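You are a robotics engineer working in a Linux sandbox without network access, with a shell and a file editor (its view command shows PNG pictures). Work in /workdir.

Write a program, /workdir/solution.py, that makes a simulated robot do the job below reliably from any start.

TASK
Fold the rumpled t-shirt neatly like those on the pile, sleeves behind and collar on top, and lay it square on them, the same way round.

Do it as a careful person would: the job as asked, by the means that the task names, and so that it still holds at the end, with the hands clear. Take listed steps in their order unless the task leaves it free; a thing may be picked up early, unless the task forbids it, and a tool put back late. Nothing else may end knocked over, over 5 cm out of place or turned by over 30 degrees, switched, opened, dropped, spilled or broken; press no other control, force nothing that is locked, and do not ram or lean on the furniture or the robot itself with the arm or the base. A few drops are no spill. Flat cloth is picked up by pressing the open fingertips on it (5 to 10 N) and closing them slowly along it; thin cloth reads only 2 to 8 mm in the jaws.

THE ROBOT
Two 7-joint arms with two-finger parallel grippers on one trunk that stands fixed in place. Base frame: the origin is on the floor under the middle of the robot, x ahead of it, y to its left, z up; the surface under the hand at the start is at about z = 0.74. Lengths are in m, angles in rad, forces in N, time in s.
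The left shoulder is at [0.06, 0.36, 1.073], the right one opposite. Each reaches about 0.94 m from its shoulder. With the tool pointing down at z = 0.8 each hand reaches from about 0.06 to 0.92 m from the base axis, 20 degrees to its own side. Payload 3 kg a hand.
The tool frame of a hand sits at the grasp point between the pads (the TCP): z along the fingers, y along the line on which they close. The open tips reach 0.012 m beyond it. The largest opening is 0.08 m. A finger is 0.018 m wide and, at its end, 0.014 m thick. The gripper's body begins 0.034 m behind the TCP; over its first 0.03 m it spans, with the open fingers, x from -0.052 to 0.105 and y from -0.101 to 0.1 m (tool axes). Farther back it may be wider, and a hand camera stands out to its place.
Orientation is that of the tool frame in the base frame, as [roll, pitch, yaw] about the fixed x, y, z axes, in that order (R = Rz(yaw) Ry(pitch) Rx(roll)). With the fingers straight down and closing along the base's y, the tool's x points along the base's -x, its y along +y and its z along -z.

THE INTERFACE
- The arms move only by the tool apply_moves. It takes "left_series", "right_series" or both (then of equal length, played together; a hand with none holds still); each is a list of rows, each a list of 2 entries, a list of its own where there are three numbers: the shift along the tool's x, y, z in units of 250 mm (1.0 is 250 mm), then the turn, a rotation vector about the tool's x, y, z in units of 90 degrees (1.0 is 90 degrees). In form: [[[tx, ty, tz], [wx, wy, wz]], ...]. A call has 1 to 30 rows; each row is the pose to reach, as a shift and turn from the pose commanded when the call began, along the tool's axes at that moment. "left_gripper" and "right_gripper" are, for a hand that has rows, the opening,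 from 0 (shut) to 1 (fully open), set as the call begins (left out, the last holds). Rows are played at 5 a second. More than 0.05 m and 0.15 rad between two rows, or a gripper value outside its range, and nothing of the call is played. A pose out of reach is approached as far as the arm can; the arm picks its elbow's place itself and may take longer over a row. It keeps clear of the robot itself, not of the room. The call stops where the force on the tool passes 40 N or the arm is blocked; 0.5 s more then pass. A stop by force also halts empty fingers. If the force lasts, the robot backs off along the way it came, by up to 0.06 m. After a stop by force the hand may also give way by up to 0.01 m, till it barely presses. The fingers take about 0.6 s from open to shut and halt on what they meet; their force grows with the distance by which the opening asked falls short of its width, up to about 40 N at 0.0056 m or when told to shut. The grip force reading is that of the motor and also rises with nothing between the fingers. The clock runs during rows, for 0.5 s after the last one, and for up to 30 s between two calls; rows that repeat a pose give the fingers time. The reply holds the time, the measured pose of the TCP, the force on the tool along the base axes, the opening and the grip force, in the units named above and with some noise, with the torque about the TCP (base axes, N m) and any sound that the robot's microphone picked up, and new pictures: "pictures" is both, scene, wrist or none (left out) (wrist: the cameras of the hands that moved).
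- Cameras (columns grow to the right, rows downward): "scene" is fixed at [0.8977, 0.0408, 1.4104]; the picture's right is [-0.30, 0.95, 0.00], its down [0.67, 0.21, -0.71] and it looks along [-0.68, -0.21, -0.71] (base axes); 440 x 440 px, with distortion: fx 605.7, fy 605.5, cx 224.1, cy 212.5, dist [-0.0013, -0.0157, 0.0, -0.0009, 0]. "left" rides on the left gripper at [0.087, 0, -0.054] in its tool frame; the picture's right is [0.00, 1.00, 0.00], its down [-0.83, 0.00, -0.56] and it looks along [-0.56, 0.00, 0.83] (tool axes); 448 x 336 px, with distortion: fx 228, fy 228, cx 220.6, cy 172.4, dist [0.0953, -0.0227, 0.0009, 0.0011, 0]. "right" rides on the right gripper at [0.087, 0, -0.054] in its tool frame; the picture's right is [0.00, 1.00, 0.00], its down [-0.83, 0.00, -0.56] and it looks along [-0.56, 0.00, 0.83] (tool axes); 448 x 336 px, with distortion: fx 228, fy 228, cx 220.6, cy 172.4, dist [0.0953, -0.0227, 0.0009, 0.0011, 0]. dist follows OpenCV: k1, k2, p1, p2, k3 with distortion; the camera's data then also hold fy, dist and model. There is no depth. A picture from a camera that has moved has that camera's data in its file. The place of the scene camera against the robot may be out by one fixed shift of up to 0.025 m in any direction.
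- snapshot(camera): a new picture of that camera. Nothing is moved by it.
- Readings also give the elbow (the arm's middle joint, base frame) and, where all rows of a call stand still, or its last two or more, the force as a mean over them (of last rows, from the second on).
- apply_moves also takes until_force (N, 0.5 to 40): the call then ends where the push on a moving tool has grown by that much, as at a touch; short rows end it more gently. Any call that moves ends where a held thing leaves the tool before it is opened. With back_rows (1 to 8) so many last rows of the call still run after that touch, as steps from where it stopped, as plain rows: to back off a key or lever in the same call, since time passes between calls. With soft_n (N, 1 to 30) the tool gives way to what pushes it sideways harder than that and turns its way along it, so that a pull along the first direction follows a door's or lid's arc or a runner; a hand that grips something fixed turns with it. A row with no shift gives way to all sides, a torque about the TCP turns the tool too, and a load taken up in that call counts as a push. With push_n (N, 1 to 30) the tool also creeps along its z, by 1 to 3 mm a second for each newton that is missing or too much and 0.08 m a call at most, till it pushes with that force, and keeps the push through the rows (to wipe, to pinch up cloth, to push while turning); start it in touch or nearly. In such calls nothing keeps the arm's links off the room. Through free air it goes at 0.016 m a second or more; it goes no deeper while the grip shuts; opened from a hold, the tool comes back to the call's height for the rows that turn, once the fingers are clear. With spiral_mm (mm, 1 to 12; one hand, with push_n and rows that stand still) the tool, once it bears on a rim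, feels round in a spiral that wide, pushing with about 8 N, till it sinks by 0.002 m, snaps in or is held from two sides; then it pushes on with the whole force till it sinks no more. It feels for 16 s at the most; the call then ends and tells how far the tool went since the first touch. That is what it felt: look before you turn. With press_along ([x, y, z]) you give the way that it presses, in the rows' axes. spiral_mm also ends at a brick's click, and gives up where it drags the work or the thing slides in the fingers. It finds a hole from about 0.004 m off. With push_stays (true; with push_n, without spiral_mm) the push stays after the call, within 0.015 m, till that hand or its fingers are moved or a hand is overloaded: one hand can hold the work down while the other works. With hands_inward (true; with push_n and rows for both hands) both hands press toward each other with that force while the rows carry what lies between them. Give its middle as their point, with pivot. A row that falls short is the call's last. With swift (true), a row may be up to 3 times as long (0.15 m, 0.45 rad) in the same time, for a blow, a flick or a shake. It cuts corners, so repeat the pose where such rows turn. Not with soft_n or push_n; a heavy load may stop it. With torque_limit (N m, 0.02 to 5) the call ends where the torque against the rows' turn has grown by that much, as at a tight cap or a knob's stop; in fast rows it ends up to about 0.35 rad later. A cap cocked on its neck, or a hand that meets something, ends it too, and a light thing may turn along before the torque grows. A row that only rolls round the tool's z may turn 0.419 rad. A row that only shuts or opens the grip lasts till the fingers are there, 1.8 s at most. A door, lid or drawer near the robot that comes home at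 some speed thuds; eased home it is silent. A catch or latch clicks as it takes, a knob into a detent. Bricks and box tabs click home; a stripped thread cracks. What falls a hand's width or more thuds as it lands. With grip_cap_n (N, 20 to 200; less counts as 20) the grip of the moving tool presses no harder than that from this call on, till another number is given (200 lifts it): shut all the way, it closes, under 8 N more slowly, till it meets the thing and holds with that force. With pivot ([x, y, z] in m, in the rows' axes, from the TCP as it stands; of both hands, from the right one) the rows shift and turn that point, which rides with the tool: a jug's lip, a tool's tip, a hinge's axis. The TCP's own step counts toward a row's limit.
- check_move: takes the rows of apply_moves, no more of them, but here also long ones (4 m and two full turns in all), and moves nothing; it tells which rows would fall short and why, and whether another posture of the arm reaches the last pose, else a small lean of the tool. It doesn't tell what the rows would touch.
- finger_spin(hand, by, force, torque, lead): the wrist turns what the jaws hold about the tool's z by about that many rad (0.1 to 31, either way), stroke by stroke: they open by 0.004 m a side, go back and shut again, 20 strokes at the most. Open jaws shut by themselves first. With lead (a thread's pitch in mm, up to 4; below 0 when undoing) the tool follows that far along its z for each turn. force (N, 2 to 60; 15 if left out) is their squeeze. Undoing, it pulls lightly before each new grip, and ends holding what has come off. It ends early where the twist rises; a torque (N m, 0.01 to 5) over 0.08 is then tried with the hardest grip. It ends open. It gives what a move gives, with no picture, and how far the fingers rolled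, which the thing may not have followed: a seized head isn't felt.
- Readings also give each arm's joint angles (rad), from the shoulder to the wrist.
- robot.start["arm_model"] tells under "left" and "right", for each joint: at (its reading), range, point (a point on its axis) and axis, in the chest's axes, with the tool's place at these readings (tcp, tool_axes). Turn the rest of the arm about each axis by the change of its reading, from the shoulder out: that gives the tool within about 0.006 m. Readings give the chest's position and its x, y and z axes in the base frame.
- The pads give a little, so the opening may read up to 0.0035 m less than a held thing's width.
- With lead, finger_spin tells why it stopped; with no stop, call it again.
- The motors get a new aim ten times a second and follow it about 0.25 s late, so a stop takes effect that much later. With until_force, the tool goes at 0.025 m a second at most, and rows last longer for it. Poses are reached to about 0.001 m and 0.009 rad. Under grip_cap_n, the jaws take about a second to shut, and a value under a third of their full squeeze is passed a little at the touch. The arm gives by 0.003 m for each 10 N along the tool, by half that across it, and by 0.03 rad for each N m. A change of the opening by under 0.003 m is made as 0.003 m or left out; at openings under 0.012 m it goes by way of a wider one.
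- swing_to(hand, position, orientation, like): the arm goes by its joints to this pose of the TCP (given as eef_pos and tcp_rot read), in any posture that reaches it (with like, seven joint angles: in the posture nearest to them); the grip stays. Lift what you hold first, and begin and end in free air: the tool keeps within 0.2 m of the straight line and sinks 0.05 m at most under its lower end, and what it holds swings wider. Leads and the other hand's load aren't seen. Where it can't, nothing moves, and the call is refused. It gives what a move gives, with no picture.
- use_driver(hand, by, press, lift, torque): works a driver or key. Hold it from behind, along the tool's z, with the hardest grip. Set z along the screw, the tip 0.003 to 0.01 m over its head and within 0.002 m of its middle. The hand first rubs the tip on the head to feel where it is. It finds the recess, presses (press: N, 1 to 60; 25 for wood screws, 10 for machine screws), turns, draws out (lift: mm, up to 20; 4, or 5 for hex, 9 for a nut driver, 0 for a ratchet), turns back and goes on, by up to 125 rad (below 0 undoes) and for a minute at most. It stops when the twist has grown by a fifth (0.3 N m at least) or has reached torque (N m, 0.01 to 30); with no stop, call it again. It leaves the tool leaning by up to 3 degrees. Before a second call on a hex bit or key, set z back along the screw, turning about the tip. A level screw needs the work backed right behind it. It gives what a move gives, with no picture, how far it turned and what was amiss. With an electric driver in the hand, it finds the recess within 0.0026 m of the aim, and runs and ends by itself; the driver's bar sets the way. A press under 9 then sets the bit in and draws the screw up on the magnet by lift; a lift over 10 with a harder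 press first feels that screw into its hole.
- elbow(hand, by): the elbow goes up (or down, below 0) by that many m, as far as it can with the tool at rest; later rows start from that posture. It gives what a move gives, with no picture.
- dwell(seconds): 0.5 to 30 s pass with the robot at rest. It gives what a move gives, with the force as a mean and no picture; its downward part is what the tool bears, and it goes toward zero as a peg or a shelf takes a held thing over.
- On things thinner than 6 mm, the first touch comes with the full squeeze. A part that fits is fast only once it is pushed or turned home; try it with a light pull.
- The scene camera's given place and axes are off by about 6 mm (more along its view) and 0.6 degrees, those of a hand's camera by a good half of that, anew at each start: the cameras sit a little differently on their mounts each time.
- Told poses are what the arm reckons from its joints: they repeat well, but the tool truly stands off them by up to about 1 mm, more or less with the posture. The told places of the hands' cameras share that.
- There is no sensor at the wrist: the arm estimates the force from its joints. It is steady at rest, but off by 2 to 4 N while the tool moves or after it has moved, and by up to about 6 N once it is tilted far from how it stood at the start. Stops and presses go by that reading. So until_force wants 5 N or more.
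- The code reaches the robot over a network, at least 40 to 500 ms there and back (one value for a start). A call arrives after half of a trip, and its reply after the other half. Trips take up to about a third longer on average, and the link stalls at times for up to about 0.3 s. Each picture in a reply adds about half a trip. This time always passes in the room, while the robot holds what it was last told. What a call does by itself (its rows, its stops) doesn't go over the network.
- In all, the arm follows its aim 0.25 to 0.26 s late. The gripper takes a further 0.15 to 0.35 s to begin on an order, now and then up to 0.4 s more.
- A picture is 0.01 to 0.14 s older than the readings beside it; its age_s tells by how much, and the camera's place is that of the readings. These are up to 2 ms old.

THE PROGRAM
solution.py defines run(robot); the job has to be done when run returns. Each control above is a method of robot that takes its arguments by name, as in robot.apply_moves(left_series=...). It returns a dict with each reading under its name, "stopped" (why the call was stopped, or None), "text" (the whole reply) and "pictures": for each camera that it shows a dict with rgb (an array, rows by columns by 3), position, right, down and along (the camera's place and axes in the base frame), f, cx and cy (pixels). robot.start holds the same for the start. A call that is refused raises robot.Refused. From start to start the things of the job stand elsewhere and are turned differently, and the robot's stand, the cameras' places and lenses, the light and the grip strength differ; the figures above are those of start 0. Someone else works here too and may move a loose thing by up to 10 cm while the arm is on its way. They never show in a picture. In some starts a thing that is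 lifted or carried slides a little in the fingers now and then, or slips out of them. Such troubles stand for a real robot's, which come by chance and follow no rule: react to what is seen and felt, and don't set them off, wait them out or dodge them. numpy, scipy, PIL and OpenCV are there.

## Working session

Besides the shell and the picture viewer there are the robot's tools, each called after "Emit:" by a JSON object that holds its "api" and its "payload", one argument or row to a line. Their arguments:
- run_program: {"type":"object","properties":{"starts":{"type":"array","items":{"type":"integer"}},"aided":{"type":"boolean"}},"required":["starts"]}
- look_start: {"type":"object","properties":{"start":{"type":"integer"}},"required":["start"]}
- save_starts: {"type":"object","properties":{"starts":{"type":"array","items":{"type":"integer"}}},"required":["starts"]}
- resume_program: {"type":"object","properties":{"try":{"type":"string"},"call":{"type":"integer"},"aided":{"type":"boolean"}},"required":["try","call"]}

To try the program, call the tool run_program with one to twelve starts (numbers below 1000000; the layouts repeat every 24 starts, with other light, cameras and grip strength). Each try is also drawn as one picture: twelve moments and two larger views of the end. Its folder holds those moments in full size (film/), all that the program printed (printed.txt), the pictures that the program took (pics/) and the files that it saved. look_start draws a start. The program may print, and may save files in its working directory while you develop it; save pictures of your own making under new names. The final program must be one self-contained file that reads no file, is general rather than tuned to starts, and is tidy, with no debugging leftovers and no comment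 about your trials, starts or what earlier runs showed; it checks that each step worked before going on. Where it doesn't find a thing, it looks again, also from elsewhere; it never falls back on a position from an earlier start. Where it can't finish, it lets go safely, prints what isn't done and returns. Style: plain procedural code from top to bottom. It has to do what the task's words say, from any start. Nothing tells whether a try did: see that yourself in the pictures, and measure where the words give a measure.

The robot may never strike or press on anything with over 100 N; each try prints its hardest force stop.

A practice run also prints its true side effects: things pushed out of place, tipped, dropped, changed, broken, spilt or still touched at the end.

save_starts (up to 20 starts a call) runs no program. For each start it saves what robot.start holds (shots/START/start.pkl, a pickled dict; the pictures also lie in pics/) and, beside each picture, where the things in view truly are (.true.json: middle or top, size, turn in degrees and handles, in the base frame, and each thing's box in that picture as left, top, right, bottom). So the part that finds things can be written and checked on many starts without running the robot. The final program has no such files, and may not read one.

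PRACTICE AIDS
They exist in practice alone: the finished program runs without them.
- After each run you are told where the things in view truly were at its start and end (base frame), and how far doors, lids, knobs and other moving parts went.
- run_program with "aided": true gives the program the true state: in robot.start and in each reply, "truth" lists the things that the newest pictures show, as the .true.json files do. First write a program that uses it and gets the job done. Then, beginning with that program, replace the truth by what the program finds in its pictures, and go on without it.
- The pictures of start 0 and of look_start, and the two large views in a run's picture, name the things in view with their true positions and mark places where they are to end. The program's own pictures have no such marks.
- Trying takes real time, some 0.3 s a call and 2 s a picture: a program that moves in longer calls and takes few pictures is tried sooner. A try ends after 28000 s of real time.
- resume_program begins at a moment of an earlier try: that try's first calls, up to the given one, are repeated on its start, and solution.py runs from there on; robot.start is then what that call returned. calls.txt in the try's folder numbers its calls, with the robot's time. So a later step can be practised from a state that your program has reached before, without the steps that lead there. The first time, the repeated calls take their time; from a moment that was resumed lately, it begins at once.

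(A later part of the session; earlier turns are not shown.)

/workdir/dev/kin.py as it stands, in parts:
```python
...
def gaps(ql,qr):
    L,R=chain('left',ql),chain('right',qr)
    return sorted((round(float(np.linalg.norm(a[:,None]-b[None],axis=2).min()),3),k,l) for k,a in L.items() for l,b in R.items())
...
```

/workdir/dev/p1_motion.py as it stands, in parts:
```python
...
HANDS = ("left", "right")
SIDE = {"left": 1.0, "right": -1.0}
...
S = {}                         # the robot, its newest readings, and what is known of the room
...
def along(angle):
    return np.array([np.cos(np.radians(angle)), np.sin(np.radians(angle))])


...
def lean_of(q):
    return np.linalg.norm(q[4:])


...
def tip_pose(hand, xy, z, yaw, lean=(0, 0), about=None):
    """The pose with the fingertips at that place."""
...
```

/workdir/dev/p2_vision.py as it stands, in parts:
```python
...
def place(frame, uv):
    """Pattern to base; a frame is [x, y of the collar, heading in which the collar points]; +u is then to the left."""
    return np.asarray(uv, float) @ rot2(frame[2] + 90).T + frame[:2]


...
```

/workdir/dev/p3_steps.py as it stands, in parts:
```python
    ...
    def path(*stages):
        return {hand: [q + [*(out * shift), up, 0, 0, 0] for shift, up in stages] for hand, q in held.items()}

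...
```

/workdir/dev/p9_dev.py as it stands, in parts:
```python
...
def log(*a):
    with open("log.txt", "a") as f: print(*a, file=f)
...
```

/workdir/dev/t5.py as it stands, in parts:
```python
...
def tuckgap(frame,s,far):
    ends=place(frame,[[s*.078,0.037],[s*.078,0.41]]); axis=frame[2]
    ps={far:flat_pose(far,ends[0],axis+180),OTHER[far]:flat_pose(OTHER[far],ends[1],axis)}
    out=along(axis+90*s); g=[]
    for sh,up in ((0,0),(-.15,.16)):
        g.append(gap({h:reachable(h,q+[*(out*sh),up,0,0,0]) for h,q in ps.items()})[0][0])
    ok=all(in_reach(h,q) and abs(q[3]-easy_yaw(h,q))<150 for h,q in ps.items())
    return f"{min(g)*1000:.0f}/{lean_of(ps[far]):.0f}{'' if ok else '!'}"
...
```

```bash
cd /workdir; for s in 11 4 13 18; do echo "-- $s"; awk '/== fold/{f=1} f' runs/020_start$s/log.txt | head -36 | cut -c1-330 | grep -v "^#.*press"; done
```

```text
-- 11
== fold
#104 pinch<tuck t=284.1/2936 | l [0.747, 0.112, 0.954] [-180, 0, 0] F[0.2, 1.1, 1.4] w=0.0798 g=0.2 j[0.3, 0.7, 0.1, 1.4, -0.0, 1.1, -2.8]
#105 pinch<tuck t=287.4/2941 | r [0.385, 0.11, 0.953] [0, 0, 0] F[0.2, 0.0, 0.4] w=0.0798 g=0.1 j[1.0, 0.2, -0.0, 2.1, 0.0, 0.8, 1.0]
#106 through<pinch t=289.3/2947 | l [0.749, 0.112, 0.764] [-180, 0, 0] F[-0.4, 1.4, 0.6] w=0.0357 g=0.1 j[0.3, 1.0, 0.1, 1.3, -0.1, 0.8, -2.8] | r [0.387, 0.11, 0.765] [0, 0, 0] F[0.1, 0.2, 0.5] w=0.0357 g=0.1 j[1.0, 0.6, -0.0, 2.1, 0.0, 0.4, 0.9]
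#108 pinch<tuck t=294.0/2997 | l [0.75, 0.112, 0.756] [-180, 0, 0] F[0.0, 0.7, 6.6] w=0.003 g=33.7 j[0.3, 1.0, 0.1, 1.3, -0.1, 0.8, -2.8] | r [0.386, 0.111, 0.755] [0, 0, 0] F[-0.5, -0.7, 6.7] w=0.0023 g=26.6 j[1.0, 0.6, -0.0, 2.1, 0.0, 0.4, 0.9]
#109 tuck<fold_sides t=296.8/3040 | l [0.752, 0.262, 0.912] [-180, 0, 0] F[0.4, -0.2, 0.4] w=0.003 g=33.7 j[0.1, 0.6, 0.0, 1.6, -0.0, 0.9, -3.0] | r [0.382, 0.261, 0.91] [0, 0, 0] F[-0.2, -0.8, -0.7] w=0.0023 g=27.1 j[1.1, 0.6, 0.0, 1.6, -0.0, 0.9, 1.1]
#110 tuck<fold_sides t=300.5/3095 | l [0.753, 0.105, 0.761] [-180, 0, 0] F[-0.3, 2.3, 2.8] w=0.003 g=33.8 j[0.3, 1.0, 0.1, 1.3, -0.1, 0.8, -2.7] | r [0.382, 0.102, 0.759] [0, 0, 0] F[-0.3, 0.2, 1.1] w=0.0023 g=26.7 j[1.0, 0.6, 0.0, 2.1, 0.0, 0.4, 1.0]
#111 let_go<tuck t=303.8/3124 | l [0.753, 0.104, 0.861] [-180, 0, 0] F[0.1, -0.4, 0.1] w=0.0322 g=0.0 j[0.3, 0.8, 0.1, 1.4, -0.1, 0.9, -2.8] | r [0.382, 0.103, 0.859] [0, 0, 0] F[-0.7, 0.9, 0.4] w=0.0322 g=0.1 j[1.0, 0.4, 0.0, 2.2, -0.0, 0.6, 1.0]
#112 travel<look t=309.6/3131 | r [0.361, -0.418, 1.141] [45, 0, 0] F[0.2, 0.7, 0.7] w=0.08 g=0.1 j[0.6, -1.0, -0.5, 2.6, -0.4, 1.5, -0.5] | l [0.485, 0.177, 1.218] [0, 0, 20] F[1.5, 1.8, 1.0] w=0.0798 g=0.0 j[0.5, -0.1, -0.2, 1.7, 0.1, 1.8, 0.4]
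#113 pic 13_side_l
edge [0.004, 0.004, 0.007, 0.007, 0.015, 0.009, 0.007, 0.005, 0.005, 0.006, 0.004, 0.002] [0.784, 0.176, 0.892]
#114 pinch<tuck t=315.4/3142 | l [0.738, 0.257, 0.953] [-178, 0, 0] F[-0.7, -0.5, 1.2] w=0.0798 g=0.1 j[0.0, 0.5, 0.1, 1.6, -0.1, 1.0, -2.9]
#115 pinch<tuck t=319.5/3147 | r [0.384, 0.243, 0.953] [2, 0, 0] F[-0.1, 0.1, -0.2] w=0.08 g=0.0 j[1.1, 0.5, 0.0, 1.6, -0.0, 1.0, 1.1]
#116 through<pinch t=321.5/3153 | l [0.738, 0.256, 0.765] [-178, 0, 0] F[-1.3, 1.2, 0.5] w=0.0361 g=0.0 j[0.1, 0.9, 0.1, 1.6, -0.1, 0.7, -2.9] | r [0.384, 0.244, 0.765] [2, 0, 0] F[-0.7, -0.2, 0.3] w=0.0354 g=0.0 j[1.1, 0.9, 0.0, 1.6, -0.0, 0.7, 1.1]
#118 pinch<tuck t=325.8/3200 | l [0.739, 0.256, 0.755] [-178, 0, -1] F[-0.4, 2.3, 7.7] w=0.0035 g=33.6 j[0.1, 0.9, 0.1, 1.6, -0.1, 0.7, -2.9] | r [0.385, 0.244, 0.756] [2, 0, 0] F[0.8, -1.7, 7.3] w=0.0023 g=28.9 j[1.1, 0.9, 0.0, 1.6, -0.0, 0.7, 1.1]
#119 tuck<fold_sides t=329.3/3239 | l [0.749, 0.106, 0.912] [-178, 0, 0] F[-0.1, 1.6, -0.3] w=0.0035 g=33.3 j[0.2, 0.8, 0.2, 1.4, -0.1, 1.0, -2.7] | r [0.386, 0.094, 0.912] [2, 0, 0] F[1.3, 0.7, 0.1] w=0.0023 g=29.0 j[0.9, 0.3, 0.0, 2.2, -0.0, 0.7, 0.9]
#120 tuck<fold_sides t=332.1/3272 | l [0.742, 0.252, 0.76] [-178, 0, 0] F[-0.6, 0.1, 1.5] w=0.0035 g=33.6 j[0.1, 0.9, 0.1, 1.6, -0.1, 0.7, -2.9] | r [0.379, 0.241, 0.762] [2, 0, 0] F[1.2, -0.6, 1.5] w=0.0023 g=28.7 j[1.1, 0.8, 0.0, 1.6, -0.0, 0.7, 1.1]
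#121 let_go<tuck t=335.1/3302 | l [0.743, 0.252, 0.86] [-178, 0, 0] F[0.3, 0.5, 0.0] w=0.0324 g=0.1 j[0.1, 0.7, 0.1, 1.6, -0.1, 0.8, -2.9] | r [0.38, 0.24, 0.86] [2, 0, 0] F[0.1, -0.1, -1.3] w=0.0322 g=0.1 j[1.0, 0.7, 0.0, 1.7, -0.0, 0.8, 1.1]
#122 travel<look t=340.7/3308 | r [0.363, -0.42, 1.136] [45, 0, 0] F[0.7, -0.3, 0.3] w=0.0798 g=0.1 j[0.5, -1.0, -0.5, 2.6, -0.4, 1.5, -0.6] | l [0.487, 0.216, 1.22] [0, 0, 20] F[0.6, 1.0, -0.5] w=0.08 g=0.1 j[0.3, -0.1, 0.0, 1.8, 0.1, 1.8, 0.3]
#123 pic 14_side_l
strip [0.79, 0.183, 1.208] neck off -0.007 misfit 0.0026 v [0.001 0.431] print at [-0.008  0.135] 1.2 [[-75, -73, -74, -73, -73, -72, -72, -71, -70, -72, -71, -66], [76, 74, 75, 74, 72, 71, 70, 70, 71, 69, 70, 71]]
#124 travel<view_pile t=344.9/3314 | l [0.362, 0.587, 1.141] [-45, 0, 1] F[0.6, 0.8, 0.4] w=0.08 g=0.1 j[0.1, -0.7, -0.6, 2.4, -0.4, 1.4, -1.1] | r [0.451, -0.194, 1.096] [0, 0, 30] F[-0.2, 0.5, 0.8] w=0.0798 g=0.0 j[0.7, -0.1, -0.3, 2.1, 0.1, 1.7, 0.3]
#125 pic 15_pile_r
pile {'middle': [0.431, -0.192], 'angle': 0.0, 'width': 0.176, 'length': 0.21, 'printed': [0.3951, -0.1908], 'print_area': 0.0107, 'top': 0.8012}
#126 pinch<lay_on_pile t=347.9/3318 | r [0.567, 0.122, 0.953] [91, 8, 0] F[0.0, -0.8, 0.2] w=0.0798 g=0.0 j[0.6, 0.5, 0.1, 1.7, 0.0, 0.9, -0.9]
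REFUSED left [  0.56   0.23   0.95 -88.79 -12.38  -0.26] it found no way there; nothing moved
#127 swing<pinch t=352.5/3325 | l [0.565, 0.232, 0.951] [-89, -12, 0] F[-0.5, 1.0, 0.5] w=0.08 g=0.0 j[-0.0, 0.1, 0.3, 2.3, 0.3, 0.7, -1.6]
#128 through<pinch t=354.2/3331 | r [0.566, 0.123, 0.77] [91, 8, 0] F[-0.6, -0.4, 0.5] w=0.0449 g=0.0 j[0.6, 0.9, 0.1, 1.6, 0.0, 0.6, -0.9] | l [0.563, 0.233, 0.767] [-89, -12, 0] F[0.0, 0.7, 1.0] w=0.0451 g=0.1 j[-0.2, 0.5, 0.4, 2.3, 0.1, 0.3, -1.5]
#131 pinch<lay_on_pile t=361.0/3419 | r [0.567, 0.125, 0.756] [91, 8, 0] F[-0.4, 0.2, 6.8] w=0.0032 g=35.2 j[0.6, 0.9, 0.1, 1.6, 0.0, 0.6, -0.9] | l [0.564, 0.23, 0.756] [-89, -12, 0] F[0.3, 0.0, 7.3] w=0.0032 g=35.6 j[-0.2, 0.6, 0.4, 2.3, 0.1, 0.3, -1.5]
#132 through<lay_on_pile t=365.6/3478 | l [0.686, 0.235, 1.074] [-89, -12, 0] F[0.5, 0.1, 0.4] w=0.0032 g=36.0 j[-0.2, 0.3, 0.4, 1.7, 0.1, 1.1, -1.4] | r [0.684, 0.123, 1.074] [91, 11, -4] F[-0.1, 0.2, 0.1] w=0.0032 g=36.1 j[0.5, 0.8, 0.2, 1.0, 0.0, 1.2, -0.9]
first 0.012
#133 through<lay_on_pile t=370.2/3531 | l [0.535, -0.134, 1.058] [-90, -25, -22] F[-0.3, 1.3, 0.5] w=0.0032 g=36.5 j[0.3, 0.2, 0.5, 2.0, -0.2, 0.3, -0.6] | r [0.538, -0.247, 1.058] [90, 8, 0] F[-0.3, 0.3, 1.0] w=0.0032 g=35.7 j[0.2, -0.2, 0.0, 2.3, 0.2, 1.0, -1.5]
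-- 4
== fold
#88 pinch<tuck t=211.3/2126 | l [0.739, 0.066, 0.953] [-174, 0, 0] F[-0.4, 1.1, 0.5] w=0.0799 g=0.0 j[0.4, 0.7, 0.1, 1.3, -0.0, 1.1, -2.6]
#89 pinch<tuck t=214.1/2131 | r [0.374, 0.027, 0.954] [6, 0, 0] F[0.9, 0.2, 0.6] w=0.0796 g=0.1 j[0.8, 0.0, 0.1, 2.4, -0.0, 0.7, 0.8]
#90 through<pinch t=215.8/2140 | l [0.738, 0.066, 0.766] [-174, 0, 0] F[-0.3, 0.8, -1.6] w=0.0356 g=0.0 j[0.4, 1.0, 0.0, 1.3, -0.0, 0.8, -2.6] | r [0.373, 0.027, 0.766] [6, 0, 0] F[2.1, -0.6, -0.2] w=0.0364 g=0.0 j[0.9, 0.5, 0.0, 2.4, -0.0, 0.3, 0.8]
#92 pinch<tuck t=223.3/2267 | l [0.74, 0.066, 0.755] [-174, 0, -1] F[1.2, 1.6, 6.6] w=0.0036 g=18.7 j[0.4, 1.0, 0.0, 1.3, -0.1, 0.8, -2.6] | r [0.374, 0.028, 0.755] [6, 0, 0] F[0.3, -1.9, 8.9] w=0.0047 g=3.0 j[0.9, 0.5, 0.0, 2.4, -0.0, 0.3, 0.8]
#93 tuck<fold_sides t=225.9/2305 | l [0.727, 0.216, 0.91] [-174, 0, 0] F[0.4, -0.2, -1.5] w=0.0036 g=18.3 j[0.2, 0.6, 0.0, 1.7, -0.0, 0.9, -2.8] | r [0.355, 0.177, 0.911] [6, 0, 0] F[0.3, -2.0, -1.7] w=0.0025 g=23.7 j[1.0, 0.4, 0.1, 2.0, -0.0, 0.8, 1.0]
#94 tuck<fold_sides t=228.6/2339 | l [0.744, 0.058, 0.76] [-174, 0, 0] F[-1.1, 0.8, 0.5] w=0.0038 g=18.3 j[0.4, 1.1, 0.1, 1.2, -0.1, 0.8, -2.6] | r [0.37, 0.019, 0.76] [6, 0, 0] F[-0.7, -0.1, 1.8] w=0.0025 g=24.0 j[0.9, 0.5, 0.0, 2.4, -0.0, 0.3, 0.8]
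#95 let_go<tuck t=231.3/2372 | l [0.744, 0.058, 0.858] [-174, 0, 0] F[-1.1, -0.6, 0.0] w=0.0317 g=0.0 j[0.4, 0.9, 0.1, 1.3, -0.1, 1.0, -2.6] | r [0.371, 0.019, 0.86] [6, 0, 0] F[0.4, -0.2, -0.7] w=0.0315 g=0.1 j[0.8, 0.2, 0.0, 2.4, -0.0, 0.5, 0.8]
#96 travel<look t=236.7/2379 | r [0.36, -0.42, 1.14] [45, 0, 0] F[0.2, 1.5, -0.4] w=0.0799 g=0.1 j[0.5, -1.0, -0.5, 2.6, -0.4, 1.5, -0.6] | l [0.477, 0.108, 1.219] [0, 0, 20] F[0.3, 1.6, -1.8] w=0.0797 g=0.1 j[0.6, -0.0, -0.1, 1.7, 0.2, 1.8, 0.5]
#97 pic 12_side_l
edge [0.0, -0.0, 0.001, 0.002, 0.003, 0.002, 0.003, 0.003, 0.002, 0.001, 0.0, 0.001] [0.774, 0.127, 6.12]
#98 pinch<tuck t=241.9/2387 | l [0.734, 0.196, 0.954] [-174, 0, 0] F[0.5, 0.3, -0.7] w=0.0797 g=0.0 j[0.1, 0.6, 0.1, 1.6, -0.1, 1.0, -2.8]
#99 pinch<tuck t=244.8/2391 | r [0.371, 0.158, 0.954] [6, 0, 0] F[1.1, -1.3, -0.4] w=0.0799 g=0.1 j[1.0, 0.3, 0.1, 2.0, -0.0, 0.9, 0.9]
#100 through<pinch t=246.5/2397 | l [0.734, 0.196, 0.766] [-174, 0, 0] F[-0.6, 1.1, -1.9] w=0.0364 g=0.1 j[0.2, 0.9, 0.1, 1.6, -0.1, 0.7, -2.7] | r [0.373, 0.159, 0.766] [6, 0, 0] F[0.5, -1.1, -0.2] w=0.0362 g=0.1 j[1.0, 0.7, 0.0, 2.0, -0.0, 0.5, 0.9]
#102 pinch<tuck t=251.2/2452 | l [0.736, 0.196, 0.754] [-174, 0, 0] F[-3.0, 0.9, 7.4] w=0.0036 g=24.1 j[0.2, 0.9, 0.1, 1.6, -0.1, 0.7, -2.7] | r [0.374, 0.16, 0.756] [6, 0, 0] F[1.3, -1.8, 6.9] w=0.0025 g=15.6 j[1.0, 0.7, 0.0, 2.0, -0.0, 0.5, 0.9]
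#103 tuck<fold_sides t=253.7/2488 | l [0.754, 0.048, 0.91] [-174, 0, 0] F[-0.5, 1.6, -2.0] w=0.0036 g=24.2 j[0.3, 0.9, 0.2, 1.2, -0.1, 1.1, -2.6] | r [0.385, 0.009, 0.911] [6, 0, 0] F[0.0, -0.6, -1.8] w=0.0025 g=15.6 j[0.8, 0.1, -0.0, 2.4, 0.0, 0.6, 0.7]
#104 tuck<fold_sides t=256.4/2532 | l [0.739, 0.193, 0.759] [-174, 0, 0] F[0.1, -0.8, 1.9] w=0.0036 g=23.9 j[0.2, 0.9, 0.1, 1.5, -0.1, 0.7, -2.7] | r [0.369, 0.155, 0.76] [6, 0, 0] F[2.1, -0.1, 1.1] w=0.0025 g=15.4 j[1.0, 0.7, 0.0, 2.0, -0.0, 0.5, 1.0]
#105 let_go<tuck t=259.1/2566 | l [0.738, 0.193, 0.858] [-174, 0, 0] F[-0.8, 0.3, -0.6] w=0.0317 g=0.1 j[0.1, 0.7, 0.1, 1.6, -0.1, 0.8, -2.7] | r [0.369, 0.155, 0.86] [6, 0, 0] F[1.0, -0.5, -0.3] w=0.0317 g=0.1 j[1.0, 0.5, 0.0, 2.0, -0.0, 0.6, 0.9]
#106 travel<look t=264.4/2573 | r [0.362, -0.421, 1.139] [45, 0, 0] F[-0.9, 0.6, -0.8] w=0.0797 g=0.2 j[0.5, -1.0, -0.5, 2.6, -0.4, 1.5, -0.5] | l [0.474, 0.14, 1.217] [0, 0, 20] F[0.6, 0.3, -0.5] w=0.0797 g=0.1 j[0.4, -0.1, 0.0, 1.7, 0.1, 1.8, 0.4]
#107 pic 13_side_l
strip [0.778, 0.117, 5.077] neck off 0.009 misfit 0.0035 v [0.001 0.43 ] print at [0.051 0.145] 0.01 [[-62, -62, -63, -64, -64, -64, -64, -66, -69, -70, -72, -73], [78, 79, 79, 77, -47, 75, 74, 74, 75, 76, 76, 75]]
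TROUBLE the sides did not fold straight
#108 set_down<job t=266.9/2578 | l [0.474, 0.14, 1.217] [0, 0, 20] F[0.6, 0.2, -1.0] w=0.0398 g=0.1 j[0.4, -0.1, 0.0, 1.7, 0.1, 1.8, 0.4] | r [0.362, -0.421, 1.139] [45, 0, 0] F[-0.8, -0.1, -0.5] w=0.0398 g=0.2 j[0.5, -1.0, -0.5, 2.6, -0.4, 1.5, -0.5]
#109 travel<look t=268.7/2580 | r [0.362, -0.421, 1.138] [45, 0, 0] F[-0.6, -0.9, -0.4] w=0.0797 g=0.0 j[0.5, -1.0, -0.5, 2.6, -0.4, 1.5, -0.5] | l [0.506, 0.106, 1.217] [0, 0, 20] F[1.2, 1.3, -1.0] w=0.0797 g=0.0 j[0.4, 0.1, 0.0, 1.6, 0.2, 1.8, 0.5]
#110 pic 14_laid_l
fit [0.769 0.221 8.308] 0.224 0.037 0.382 up
== untangle
#111 pinch<untangle t=271.4/2585 | r [0.368, 0.026, 0.953] [62, 0, 0] F[2.4, -0.8, 1.1] w=0.0797 g=0.1 j[0.9, 0.0, 0.0, 2.4, -0.0, 0.7, -0.2]
#112 through<pinch t=273.0/2590 | r [0.367, 0.027, 0.772] [62, 0, 0] F[1.1, -2.2, 1.4] w=0.0446 g=0.2 j[0.9, 0.5, 0.0, 2.4, -0.0, 0.3, -0.2]
#115 pinch<untangle t=282.3/2694 | r [0.368, 0.027, 0.755] [62, 0, 0] F[2.2, -2.9, 6.8] w=0.0076 g=4.7 j[0.9, 0.5, 0.0, 2.4, -0.0, 0.3, -0.2]
#116 draw_out<untangle t=288.8/2787 | r [0.499, -0.002, 0.86] [70, 4, -2] F[2.0, 2.5, -0.4] w=0.0043 g=23.8 j[0.7, 0.4, 0.0, 2.2, 0.1, 0.5, -0.6] | l [0.36, 0.543, 1.138] [-45, 0, 0] F[-0.5, 0.6, -1.6] w=0.0797 g=0.1 j[0.2, -0.8, -0.6, 2.5, -0.4, 1.4, -0.9]
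#117 draw_out<untangle t=289.8/2800 | r [0.499, -0.057, 0.799] [70, 0, 0] F[1.5, -0.4, -0.3] w=0.0043 g=24.0 j[0.6, 0.4, -0.0, 2.3, 0.0, 0.4, -0.6] | l [0.36, 0.543, 1.138] [-45, 0, 0] F[-0.4, 0.8, -1.5] w=0.0797 g=0.1 j[0.2, -0.8, -0.6, 2.5, -0.4, 1.4, -0.9]
-- 13
== fold
#75 pinch<tuck t=203.4/1817 | l [0.79, -0.031, 0.952] [-178, 1, -22] F[0.5, 0.8, 2.1] w=0.0796 g=0.1 j[0.6, 0.9, -0.2, 1.1, -0.1, 0.8, -2.5]
#76 pinch<tuck t=206.3/1822 | r [0.434, -0.046, 0.953] [2, 0, 0] F[0.6, -3.8, 1.3] w=0.0798 g=0.1 j[0.6, -0.0, 0.1, 2.4, -0.0, 0.7, 0.7]
#77 through<pinch t=208.9/1831 | l [0.789, -0.031, 0.764] [-177, 1, -22] F[1.5, -0.7, 1.4] w=0.0364 g=0.0 j[0.6, 1.2, -0.1, 1.0, -0.2, 0.6, -2.4] | r [0.434, -0.047, 0.766] [2, 0, 0] F[0.8, -0.6, 0.8] w=0.0364 g=0.0 j[0.7, 0.5, 0.0, 2.4, -0.0, 0.3, 0.7]
#79 pinch<tuck t=217.0/1939 | l [0.794, -0.032, 0.758] [-177, 1, -22] F[-0.8, 0.5, 7.4] w=0.0031 g=27.7 j[0.6, 1.3, -0.1, 0.9, -0.2, 0.6, -2.4] | r [0.434, -0.047, 0.755] [2, 0, 0] F[-0.1, -2.1, 6.6] w=0.0036 g=8.9 j[0.7, 0.5, 0.0, 2.4, -0.0, 0.3, 0.7]
#80 tuck<fold_sides t=219.8/1987 | l [0.791, 0.118, 0.913] [-177, 1, -22] F[0.9, -0.2, 0.0] w=0.0031 g=28.1 j[0.4, 0.7, -0.1, 1.6, -0.2, 0.5, -2.6] | r [0.423, 0.101, 0.913] [2, 0, 0] F[-1.4, -1.1, 0.7] w=0.0034 g=8.7 j[0.8, 0.3, 0.1, 2.1, -0.0, 0.7, 0.9]
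#81 tuck<fold_sides t=222.9/2041 | l [0.797, -0.04, 0.762] [-177, 0, -23] F[0.7, 2.9, 2.8] w=0.0031 g=28.2 j[0.6, 1.3, -0.1, 0.9, -0.2, 0.6, -2.4] | r [0.43, -0.056, 0.761] [3, 0, 0] F[-0.5, -0.7, 1.0] w=0.0034 g=8.9 j[0.7, 0.5, 0.0, 2.4, -0.0, 0.3, 0.7]
#82 let_go<tuck t=225.9/2086 | l [0.798, -0.039, 0.861] [-177, 0, -24] F[1.3, -0.7, 0.8] w=0.032 g=0.1 j[0.6, 1.1, -0.1, 1.1, -0.2, 0.7, -2.4] | r [0.43, -0.057, 0.86] [3, 0, 0] F[0.0, -1.5, 0.0] w=0.0315 g=0.0 j[0.6, 0.2, 0.0, 2.5, -0.0, 0.5, 0.6]
#83 travel<look t=231.9/2095 | r [0.361, -0.423, 1.137] [45, 0, 0] F[0.1, 0.9, 0.2] w=0.0801 g=0.0 j[0.4, -0.9, -0.4, 2.6, -0.3, 1.4, -0.6] | l [0.527, 0.027, 1.218] [0, 0, 21] F[1.2, -0.6, -0.4] w=0.0801 g=0.2 j[0.8, 0.3, -0.4, 1.3, 0.3, 1.9, 0.5]
#84 pic 11_side_l
edge [0.006, 0.003, 0.004, 0.004, 0.121, 0.007, 0.006, 0.003, 0.003, 0.002, 0.001, 0.001] [0.827, 0.025, 2.601]
TROUBLE the first side did not fold straight
#85 set_down<job t=235.1/2101 | l [0.527, 0.027, 1.218] [0, 0, 21] F[1.1, -0.6, -0.3] w=0.04 g=0.1 j[0.8, 0.3, -0.4, 1.3, 0.3, 1.9, 0.5] | r [0.361, -0.422, 1.137] [45, 0, 0] F[-0.1, 0.8, 0.3] w=0.04 g=0.2 j[0.4, -0.9, -0.4, 2.6, -0.3, 1.4, -0.6]
#86 travel<look t=237.0/2104 | r [0.361, -0.422, 1.137] [45, 0, 0] F[-0.7, 0.9, 0.8] w=0.0801 g=0.0 j[0.4, -0.9, -0.4, 2.6, -0.3, 1.4, -0.6] | l [0.546, 0.046, 1.218] [0, 0, 21] F[-0.6, 0.3, 0.9] w=0.0801 g=0.0 j[0.8, 0.3, -0.4, 1.2, 0.3, 1.9, 0.5]
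#87 pic 12_laid_l
fit [ 0.83  -0.001 -0.412] 0.372 0.015 0.561 down
== untangle
#88 pinch<untangle t=240.5/2111 | r [0.424, 0.034, 1.031] [132, 1, 3] F[-0.8, -1.9, 0.4] w=0.0801 g=0.1 j[0.8, 0.0, 0.1, 2.2, 0.1, 1.0, -1.5] SHORT stopped (right hand): the arm was blocked; the commanded pose is now the measured one want {'right': [0.403, 0.148, 0.953, 149.942, 0.0, 0.0]} :: [[0.782, 0.326, -0.365, 1.236, 0.278
TROUBLE stopped (right hand): the arm was blocked; the commanded pose is now the measured one
#89 set_down<job t=243.0/2114 | l [0.546, 0.047, 1.218] [0, 0, 20] F[0.2, 0.4, 0.7] w=0.04 g=0.0 j[0.8, 0.3, -0.4, 1.2, 0.3, 1.9, 0.5] | r [0.424, 0.034, 1.03] [132, 2, 3] F[-0.6, -1.1, 0.1] w=0.04 g=0.0 j[0.8, 0.0, 0.1, 2.2, 0.1, 1.0, -1.5]
#90 travel<look t=247.1/2120 | r [0.36, -0.42, 1.138] [45, 0, 0] F[-0.5, -2.4, -0.1] w=0.0801 g=0.1 j[0.1, -0.8, -0.2, 2.6, -0.2, 1.4, -0.8] | l [0.547, 0.047, 1.218] [0, 0, 20] F[0.4, 0.5, 0.7] w=0.0801 g=0.0 j[0.8, 0.3, -0.4, 1.2, 0.3, 1.9, 0.5]
#91 pic 13_laid_l
fit [ 0.83  -0.001 -0.337] 0.372 0.017 0.561 down
== untangle
REFUSED right [  0.4    0.15   0.95 148.5    0.     0.  ] it found no way there; nothing moved
#92 swing<pinch t=252.3/2130 | r [0.402, 0.15, 0.953] [148, 0, 0] F[-2.7, -3.0, -1.0] w=0.0801 g=0.1 j[0.8, 0.3, 0.2, 1.9, -0.1, 0.9, -1.6]
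#93 through<pinch t=254.2/2133 | r [0.402, 0.152, 0.772] [148, 0, 0] F[-0.8, 0.3, 1.2] w=0.045 g=0.0 j[0.8, 0.7, 0.1, 1.9, -0.2, 0.5, -1.5]
#96 pinch<untangle t=260.1/2211 | r [0.402, 0.152, 0.755] [148, 0, 0] F[-2.1, -1.7, 6.8] w=0.0031 g=42.3 j[0.9, 0.7, 0.1, 1.9, -0.2, 0.5, -1.5]
#97 draw_out<untangle t=264.3/2278 | r [0.444, 0.153, 0.986] [132, 4, -3] F[0.5, -1.5, -0.4] w=0.0031 g=41.5 j[0.8, 0.3, 0.2, 1.9, -0.1, 0.8, -1.3] | l [0.495, 0.155, 1.196] [-12, 0, 15] F[0.5, -0.4, 1.6] w=0.0801 g=0.1 j[-0.7, -0.2, 1.0, 1.8, 0.2, 1.7, 0.1] SHORT None want {'right': [0.6, -0.134, 0.833, 70.0, 1.42, -1.304], 'le
TROUBLE an arm fell short
#98 set_down<job t=265.9/2296 | l [0.495, 0.155, 1.196] [-12, 0, 15] F[0.2, -0.4, 2.1] w=0.0801 g=0.1 j[-0.7, -0.2, 1.0, 1.8, 0.2, 1.7, 0.1]
#99 travel<set_down t=267.2/2306 | l [0.495, 0.155, 1.196] [-12, 0, 15] F[0.2, -0.4, 2.1] w=0.0801 g=0.0 j[-0.7, -0.2, 1.0, 1.8, 0.2, 1.7, 0.1] SHORT None want {'left': [0.36, 0.438, 1.141, -45.0, 0.0, 0.0]} :: [[-0.675, -0.176, 0.986, 1.813, 0.222, 1.681, 0.063], [0.777, 0.325, 0.162, 1.888, -0.075, 0.848, -1.326]]
#100 travel<set_down t=270.0/2331 | l [0.36, 0.438, 1.141] [-45, 0, 0] F[1.7, 0.7, 1.7] w=0.0801 g=0.2 j[-0.2, -0.8, -0.0, 2.6, -0.0, 1.4, -1.0]
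-- 18
== fold
#105 pinch<tuck t=265.8/2796 | l [0.464, -0.075, 0.953] [-2, 0, 0] F[-0.7, -1.2, 1.5] w=0.0801 g=0.1 j[0.8, 0.3, 0.0, 2.0, -0.0, 0.8, 0.8]
REFUSED right [ 8.3000e-01 -9.0000e-02  9.5000e-01  1.7737e+02 -6.0000e-01 -1.2990e+01] it found no way there; nothing moved
#106 swing<pinch t=271.2/2804 | r [0.825, -0.093, 0.95] [177, -1, -13] F[-0.5, -0.8, 1.1] w=0.0801 g=0.1 j[0.3, 0.9, 0.0, 1.1, -0.1, 1.0, -2.7]
#107 through<pinch t=272.8/2809 | l [0.464, -0.074, 0.766] [-3, 0, 0] F[-0.4, -1.2, 1.1] w=0.0359 g=0.1 j[0.8, 0.6, 0.0, 2.0, -0.0, 0.5, 0.8] | r [0.826, -0.094, 0.764] [177, -1, -13] F[0.1, -2.6, 1.0] w=0.0364 g=0.0 j[0.3, 1.2, 0.0, 1.0, -0.2, 0.7, -2.6]
#109 pinch<tuck t=280.6/2895 | l [0.464, -0.074, 0.755] [-3, 0, 0] F[-1.7, -2.1, 7.2] w=0.0029 g=20.3 j[0.8, 0.7, 0.0, 2.0, -0.0, 0.4, 0.8] | r [0.828, -0.094, 0.757] [177, -1, -13] F[-0.2, -2.1, 7.4] w=0.0034 g=23.2 j[0.3, 1.2, 0.0, 1.0, -0.2, 0.7, -2.6]
#110 tuck<fold_sides t=283.4/2927 | l [0.467, 0.076, 0.913] [-3, 0, 0] F[-0.5, -0.7, -0.5] w=0.0029 g=20.2 j[0.6, 0.1, -0.0, 2.4, 0.0, 0.6, 0.6] | r [0.837, 0.056, 0.911] [177, 8, -30] F[-1.2, -2.4, 1.0] w=0.0034 g=23.2 j[0.5, 1.1, 0.0, 0.9, -0.2, 0.6, -2.4]
#111 tuck<fold_sides t=286.3/2965 | l [0.46, -0.081, 0.76] [-3, 0, 0] F[-1.8, -0.9, 1.9] w=0.0029 g=20.3 j[0.8, 0.7, 0.0, 2.0, -0.1, 0.5, 0.8] | r [0.83, -0.103, 0.76] [177, -1, -13] F[-1.2, 1.9, 4.4] w=0.0034 g=23.5 j[0.3, 1.2, 0.0, 1.0, -0.2, 0.7, -2.7]
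#112 let_go<tuck t=289.9/2994 | l [0.461, -0.082, 0.86] [-3, 0, 0] F[-0.4, 0.0, -0.9] w=0.0317 g=0.1 j[0.8, 0.4, 0.1, 2.0, -0.0, 0.6, 0.8] | r [0.831, -0.101, 0.859] [177, -1, -13] F[0.4, -0.6, -0.2] w=0.0322 g=0.1 j[0.3, 1.0, 0.0, 1.1, -0.2, 0.8, -2.7]
#113 travel<look t=292.8/2998 | r [0.748, -0.157, 0.939] [154, -1, -11] F[-0.2, -2.7, 0.8] w=0.0801 g=0.1 j[-0.3, 0.7, 0.8, 1.6, -0.7, 0.9, -2.0] | l [0.476, -0.072, 0.943] [-3, 0, 3] F[-1.2, -1.1, -0.3] w=0.0801 g=0.0 j[0.7, 0.3, 0.1, 2.0, 0.0, 0.9, 0.7] SHORT None want {'right': [0.36, -0.42, 1.142, 45.0, 0.0, 0.0], 'left': [0
#114 travel<look t=296.1/3003 | r [0.36, -0.42, 1.141] [45, 0, 0] F[0.1, -1.0, -0.9] w=0.0801 g=0.1 j[-0.2, -0.8, -0.0, 2.6, -0.0, 1.4, -1.0]
#115 travel<look t=298.6/3007 | l [0.568, -0.007, 1.221] [0, -1, 19] F[-1.6, -1.5, -2.0] w=0.0801 g=0.1 j[0.4, 0.5, 0.2, 0.9, 0.1, 2.0, 0.7]
#116 pic 13_side_l
edge [-0.003, -0.002, -0.003, -0.003, 0.004, -0.001, -0.001, -0.0, 0.0, 0.001, 0.002, 0.006] [0.864, -0.03, -2.002]
#117 pinch<tuck t=304.2/3016 | l [0.82, 0.049, 0.953] [-182, -1, -17] F[-1.3, -1.1, -0.1] w=0.0801 g=0.0 j[0.4, 0.9, -0.0, 1.1, -0.1, 0.9, -2.7]
REFUSED right [ 0.46  0.06  0.95 -2.47  0.    0.  ] it found no way there; nothing moved
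#118 swing<pinch t=307.4/3022 | r [0.459, 0.04, 0.963] [0, 0, 0] F[2.2, -1.4, -0.5] w=0.0801 g=0.1 j[-0.0, 0.3, 0.9, 2.1, -0.3, 0.9, 1.0] SHORT None want {'right': [0.462, 0.064, 0.954, -2.468, 0.0, 0.0]} :: [[0.426, 0.881, -0.035, 1.114, -0.099, 0.869, -2.721], [-0.049, 0.274, 0.862, 2.126, -0.284, 0.855, 0.991]]
TROUBLE an arm fell short
#119 set_down<job t=309.7/3025 | l [0.82, 0.049, 0.953] [-182, -1, -17] F[-0.9, -0.1, -0.3] w=0.04 g=0.1 j[0.4, 0.9, -0.0, 1.1, -0.1, 0.9, -2.7] | r [0.459, 0.04, 0.964] [0, 0, 0] F[2.1, -1.4, -0.5] w=0.04 g=0.0 j[-0.0, 0.3, 0.9, 2.1, -0.3, 0.9, 1.0]
#120 travel<look t=315.7/3033 | r [0.36, -0.421, 1.14] [45, 1, 0] F[1.8, -1.5, 1.5] w=0.0801 g=0.1 j[-0.2, -0.8, 0.0, 2.6, 0.0, 1.4, -1.0] | l [0.57, 0.012, 1.222] [0, 0, 20] F[-1.0, -2.3, 0.2] w=0.0801 g=0.1 j[0.8, 0.5, -0.4, 0.9, 0.3, 2.0, 0.5]
#121 pic 14_laid_l
fit [ 0.869 -0.039 -1.432] 0.414 0.004 0.665 up
== untangle
#122 pinch<untangle t=319.5/3040 | l [0.455, 0.112, 0.953] [-32, 0, 0] F[0.0, -0.5, 0.5] w=0.0801 g=0.1 j[0.7, -0.1, -0.1, 2.5, -0.0, 0.7, 0.0]
#123 through<pinch t=321.1/3044 | l [0.455, 0.111, 0.772] [-32, 0, 0] F[-2.2, -1.4, 0.8] w=0.045 g=0.0 j[0.5, 0.4, 0.0, 2.5, -0.0, 0.3, 0.0]
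#126 pinch<untangle t=326.9/3106 | l [0.455, 0.111, 0.755] [-32, 0, 0] F[-0.7, -3.8, 5.8] w=0.0036 g=25.0 j[0.5, 0.5, 0.0, 2.5, -0.0, 0.2, 0.0]
#127 draw_out<untangle t=333.7/3190 | l [0.658, 0.214, 0.86] [-70, -2, -2] F[-1.7, -1.7, 0.1] w=0.0036 g=24.9 j[0.2, 0.5, -0.0, 2.0, 0.0, 0.6, -1.0] | r [0.361, -0.421, 1.14] [45, 1, 0] F[-0.3, -3.0, 0.2] w=0.0801 g=0.0 j[-0.2, -0.8, 0.0, 2.6, 0.0, 1.4, -1.0]
#128 draw_out<untangle t=334.7/3204 | l [0.657, 0.27, 0.799] [-70, 0, 0] F[-1.0, -1.0, 0.9] w=0.0036 g=24.9 j[0.2, 0.6, -0.0, 2.0, 0.0, 0.6, -1.1] | r [0.36, -0.421, 1.14] [45, 1, 0] F[0.2, -3.4, -0.2] w=0.0801 g=0.1 j[-0.2, -0.8, 0.0, 2.6, 0.0, 1.4, -1.0]
#129 travel<look t=337.5/3241 | r [0.583, -0.121, 1.22] [0, 0, 20] F[-2.7, -1.0, -1.8] w=0.0801 g=0.1 j[-0.0, 0.3, 0.5, 1.2, -0.0, 1.9, 0.5]
#130 pic 15_line_r
length 0.464
#131 pinch<untangle t=340.8/3283 | r [0.596, -0.177, 0.953] [88, 0, 0] F[-0.5, 0.2, 0.9] w=0.0801 g=0.1 j[0.3, 0.2, 0.1, 2.1, -0.0, 0.8, -1.2]
#132 through<pinch t=342.4/3303 | r [0.596, -0.175, 0.768] [87, 0, 0] F[-0.9, 0.2, 2.4] w=0.045 g=0.0 j[0.3, 0.6, 0.0, 2.1, -0.0, 0.4, -1.2]
```

```bash
cd /workdir; cat > dev/t6.py <<'EOF'
import sys,glob,re; sys.path.insert(0,'/workdir/dev')
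import kin, numpy as np
best={}
for f in sorted(glob.glob('/workdir/runs/020_*/log.txt')):
    q={}
    for l in open(f):
        if not l.startswith('#'): continue
        for h,j in re.findall(r'\| ([lr]) \[.*? j(\[[^\]]*\])',l): q[h]=eval(j)
        if len(q)==2 and ' j[' in l and 'SHORT' not in l and re.search('tuck|lay|pinch',l.split()[1]):
            for g,a,b in kin.gaps(q['l'],q['r']):
                if g<.2: best.setdefault(tuple(sorted((a,b))),[]).append((g,f.split('start')[1][:2]+l.split()[0]))
for k,v in best.items(): print(k,sorted(v)[:5])
EOF
python3 dev/t6.py; python3 dev/kin.py | cut -c1-150 | head -50
```

```text
('flange', 'hand') [(0.105, '1/#143'), (0.116, '1/#143'), (0.116, '20#17'), (0.117, '5/#116'), (0.123, '13#16')]
('hand', 'wrist') [(0.085, '20#17'), (0.102, '20#149'), (0.151, '14#31'), (0.152, '5/#131'), (0.157, '5/#116')]
('cam', 'flange') [(0.128, '11#136'), (0.132, '11#127'), (0.139, '11#127'), (0.143, '11#132'), (0.146, '11#136')]
('flange', 'flange') [(0.136, '11#127'), (0.142, '11#136'), (0.156, '0/#50'), (0.156, '0/#51'), (0.156, '0/#52')]
('cam', 'wrist') [(0.128, '20#17'), (0.148, '20#149'), (0.162, '0/#48'), (0.168, '17#29'), (0.174, '5/#116')]
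('flange', 'wrist') [(0.153, '20#17'), (0.158, '0/#49'), (0.158, '0/#50'), (0.158, '0/#51'), (0.158, '0/#52')]
('hand', 'hand') [(0.044, '1/#143'), (0.071, '1/#147'), (0.071, '1/#148'), (0.071, '1/#149'), (0.071, '1/#151')]
('cam', 'hand') [(0.102, '1/#143'), (0.104, '1/#143'), (0.12, '11#127'), (0.12, '11#136'), (0.122, '11#136')]
('cam', 'cam') [(0.122, '11#136'), (0.124, '11#127'), (0.139, '11#132'), (0.142, '11#133'), (0.159, '0/#50')]
('wrist', 'wrist') [(0.165, '0/#50'), (0.165, '0/#51'), (0.165, '0/#52'), (0.167, '0/#49'), (0.167, '11#127')]
('fore', 'hand') [(0.069, '20#17'), (0.075, '20#149'), (0.132, '14#31'), (0.143, '5/#131'), (0.147, '3/#14')]
('cam', 'fore') [(0.064, '20#149'), (0.068, '20#17'), (0.138, '5/#131'), (0.14, '14#31'), (0.149, '13#16')]
('flange', 'fore') [(0.096, '11#109'), (0.1, '11#115'), (0.107, '11#120'), (0.116, '20#17'), (0.12, '11#105')]
('fore', 'wrist') [(0.125, '11#115'), (0.126, '18#112'), (0.127, '11#105'), (0.132, '11#109'), (0.138, '13#80')]
('fore', 'fore') [(0.198, '11#109'), (0.199, '11#115')]
0180/ #66 through<lay LIM  [(0.102, 'hand', 'hand'), (0.11, 'cam', 'hand')]
01811 #27 draw_out<untan   [(0.114, 'flange', 'hand'), (0.121, 'wrist', 'hand')]
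01811 #30 draw_out<set_d   [(0.116, 'flange', 'hand'), (0.122, 'wrist', 'hand')]
01811 #48 draw_out<untan   [(0.144, 'wrist', 'hand'), (0.145, 'flange', 'hand')]
01811 #51 draw_out<set_d   [(0.142, 'wrist', 'hand'), (0.143, 'flange', 'hand')]
01811 #69 draw_out<untan   [(0.125, 'flange', 'hand'), (0.129, 'wrist', 'hand')]
01811 #72 draw_out<set_d   [(0.13, 'flange', 'hand'), (0.131, 'wrist', 'hand')]
01811 #110 draw_out<untan   [(0.124, 'flange', 'hand'), (0.129, 'wrist', 'hand')]
01811 #132 draw_out<untan   [(0.143, 'wrist', 'hand'), (0.144, 'flange', 'hand')]
01813 #75 through<pinch  HIT [(0.058, 'hand', 'hand'), (0.111, 'hand', 'cam')]
01813 #101 through<pinch   [(0.131, 'hand', 'hand'), (0.135, 'cam', 'hand')]
01814 #58 through<pinch   [(0.077, 'hand', 'hand'), (0.125, 'cam', 'hand')]
01814 #68 through<lay LIM  [(0.247, 'hand', 'hand'), (0.269, 'hand', 'cam')]
01818 #131 through<pinch LIM  [(0.109, 'hand', 'hand'), (0.179, 'cam', 'hand')]
01818 #137 through<pinch   [(0.153, 'fore', 'flange'), (0.16, 'fore', 'wrist')]
0183/ #68 through<pinch   [(0.087, 'hand', 'hand'), (0.104, 'hand', 'cam')]
0183/ #85 through<pinch   [(0.111, 'hand', 'hand'), (0.117, 'hand', 'cam')]
0185/ #58 through<pinch   [(0.117, 'hand', 'hand'), (0.13, 'hand', 'cam')]
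0185/ #73 through<pinch   [(0.137, 'hand', 'hand'), (0.145, 'cam', 'hand')]
0185/ #123 draw_out<untan LIM  [(0.23, 'fore', 'hand'), (0.232, 'hand', 'hand')]
01911 #10 swing LIM  [(0.097, 'hand', 'hand'), (0.13, 'cam', 'hand')]
0200/ #18 swing<pinch   [(0.079, 'hand', 'flange'), (0.087, 'hand', 'wrist')]
0200/ #34 swing<pinch   [(0.08, 'hand', 'flange'), (0.08, 'hand', 'wrist')]
0201/ #21 draw_out<untan   [(0.109, 'hand', 'fore'), (0.11, 'cam', 'fore')]
0201/ #23 travel<set_dow   [(0.11, 'hand', 'fore'), (0.112, 'cam', 'fore')]
02013 #22 draw_out<untan   [(0.108, 'hand', 'flange'), (0.112, 'hand', 'fore')]
02013 #33 swing<pinch   [(0.077, 'hand', 'flange'), (0.1, 'hand', 'wrist')]
02013 #88 pinch<untangle   [(0.061, 'cam', 'flange'), (0.09, 'cam', 'wrist')]
02013 #97 draw_out<untan   [(0.046, 'cam', 'flange'), (0.076, 'hand', 'flange')]
02013 #110 draw_out<untan   [(0.078, 'hand', 'flange'), (0.119, 'hand', 'wrist')]
02013 #112 travel<set_dow   [(0.079, 'hand', 'flange'), (0.12, 'hand', 'wrist')]
02014 #15 swing<pinch   [(0.08, 'hand', 'flange'), (0.082, 'hand', 'wrist')]
02014 #35 draw_out<untan   [(0.072, 'hand', 'flange'), (0.105, 'cam', 'flange')]
02014 #146 draw_out<untan   [(0.071, 'hand', 'flange'), (0.086, 'cam', 'flange')]
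02014 #151 travel<look   [(0.073, 'hand', 'flange'), (0.089, 'cam', 'flange')]
02017 #16 swing<pinch   [(0.079, 'hand', 'flange'), (0.093, 'hand', 'wrist')]
02017 #54 draw_out<untan   [(0.06, 'cam', 'flange'), (0.075, 'hand', 'flange')]
02017 #56 travel<set_dow   [(0.058, 'cam', 'flange'), (0.076, 'hand', 'flange')]
02018 #113 travel<look   [(0.199, 'flange', 'fore'), (0.199, 'wrist', 'fore')]
02018 #118 swing<pinch   [(0.136, 'fore', 'flange'), (0.136, 'fore', 'wrist')]
02020 #22 draw_out<untan   [(0.102, 'hand', 'flange'), (0.104, 'cam', 'fore')]
02020 #24 travel<set_dow   [(0.1, 'hand', 'flange'), (0.104, 'hand', 'fore')]
02020 #33 swing<pinch   [(0.077, 'hand', 'flange'), (0.095, 'hand', 'wrist')]
02020 #134 draw_out<untan   [(0.114, 'hand', 'flange'), (0.142, 'cam', 'fore')]
02020 #136 travel<set_dow   [(0.086, 'hand', 'flange'), (0.111, 'cam', 'flange')]
02020 #142 swing<pinch   [(0.078, 'hand', 'flange'), (0.081, 'hand', 'wrist')]
02020 #153 draw_out<untan   [(0.115, 'hand', 'flange'), (0.143, 'hand', 'wrist')]
02020 #155 travel<set_dow   [(0.088, 'hand', 'flange'), (0.123, 'hand', 'wrist')]
02020 #164 swing<pinch   [(0.141, 'hand', 'flange'), (0.144, 'hand', 'wrist')]
0203/ #18 draw_out<untan   [(0.118, 'hand', 'fore'), (0.12, 'cam', 'fore')]
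```

```bash
cd /workdir; sed -i '/^for hemx,ys/,$d' dev/t5.py; cat >> dev/t5.py <<'EOF'
def laylean(frame):
    return [int(lean_of(tip_pose(h,place(frame,[SIDE[h]*.15,.07]),S['table']+.015,frame[2]))) for h in HANDS]
for hemx,ys in ((.365,(0,.05,.1,.155)),(.40,(0,.03,.06,.1)),(.445,(.03,.06,.09,.12))):
  for y in ys:
    for th in (8,15,22):
        frame=np.array([*(np.array([hemx,y])+.432*along(th)),th])
        print(hemx,y,th,' R-line',tuckgap(frame,-1,'left'),'| L-line',tuckgap(frame,1,'left'),'| lay lean',laylean(frame),'transfer lean',int(lean_of(tip_pose('right',place(frame,[-.06,.1]),S['table']+.3,90+th))))
    print()
EOF
python3 dev/t5.py
```

```text
0.365 0 8  R-line 166/11 | L-line 191/0 | lay lean [0, 0] transfer lean 0
0.365 0 15  R-line 195/3 | L-line 216/0 | lay lean [0, 0] transfer lean 0
0.365 0 22  R-line 220/0 | L-line 240/0 | lay lean [0, 1] transfer lean 2

0.365 0.05 8  R-line 152/3 | L-line 181/0 | lay lean [0, 0] transfer lean 0
0.365 0.05 15  R-line 178/0 | L-line 204/0 | lay lean [0, 2] transfer lean 5
0.365 0.05 22  R-line 202/0 | L-line 227/0 | lay lean [0, 9] transfer lean 8

0.365 0.1 8  R-line 136/0 | L-line 171/0 | lay lean [0, 0] transfer lean 5
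0.365 0.1 15  R-line 159/0 | L-line 193/0 | lay lean [0, 9] transfer lean 12
0.365 0.1 22  R-line 181/0 | L-line 214/0 | lay lean [0, 18] transfer lean 17

0.365 0.155 8  R-line 117/0 | L-line 160/0 | lay lean [0, 8] transfer lean 13
0.365 0.155 15  R-line 138/0 | L-line 181/0 | lay lean [0, 18] transfer lean 21
0.365 0.155 22  R-line 159/0 | L-line 199/0 | lay lean [0, 30] transfer lean 26

0.4 0 8  R-line 158/24 | L-line 175/0 | lay lean [0, 0] transfer lean 0
0.4 0 15  R-line 181/15 | L-line 204/0 | lay lean [0, 5] transfer lean 6
0.4 0 22  R-line 208/6 | L-line 229/0 | lay lean [0, 11] transfer lean 9

0.4 0.03 8  R-line 145/18 | L-line 168/0 | lay lean [0, 0] transfer lean 4
0.4 0.03 15  R-line 171/10 | L-line 196/0 | lay lean [0, 8] transfer lean 8
0.4 0.03 22  R-line 200/2 | L-line 221/0 | lay lean [0, 16] transfer lean 14

0.4 0.06 8  R-line 135/13 | L-line 161/0 | lay lean [0, 4] transfer lean 8
0.4 0.06 15  R-line 163/6 | L-line 189/0 | lay lean [0, 12] transfer lean 12
0.4 0.06 22  R-line 191/0 | L-line 213/0 | lay lean [0, 21] transfer lean 18

0.4 0.1 8  R-line 122/7 | L-line 152/0 | lay lean [0, 9] transfer lean 13
0.4 0.1 15  R-line 149/2 | L-line 178/0 | lay lean [0, 19] transfer lean 18
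0.4 0.1 22  R-line 174/0 | L-line 202/0 | lay lean [0, 30] transfer lean 24

0.445 0.03 8  R-line 156/40 | L-line 146/6 | lay lean [0, 13] transfer lean 13
0.445 0.03 15  R-line 166/29 | L-line 177/0 | lay lean [0, 22] transfer lean 19
0.445 0.03 22  R-line 185/19 | L-line 207/0 | lay lean [0, 32] transfer lean 23

0.445 0.06 8  R-line 134/31 | L-line 137/3 | lay lean [0, 16] transfer lean 17
0.445 0.06 15  R-line 151/23 | L-line 168/0 | lay lean [0, 27] transfer lean 23
0.445 0.06 22  R-line 174/15 | L-line 198/0 | lay lean [0, 45] transfer lean 27

0.445 0.09 8  R-line 116/25 | L-line 128/2 | lay lean [0, 21] transfer lean 22
0.445 0.09 15  R-line 138/18 | L-line 159/0 | lay lean [0, 34] transfer lean 27
0.445 0.09 22  R-line 163/11 | L-line 189/0 | lay lean [0, 67] transfer lean 33

0.445 0.12 8  R-line 102/20 | L-line 120/0 | lay lean [0, 26] transfer lean 26
0.445 0.12 15  R-line 126/15 | L-line 150/0 | lay lean [0, 67] transfer lean 33
0.445 0.12 22  R-line 153/9 | L-line 179/0 | lay lean [0, 67] transfer lean 40
```

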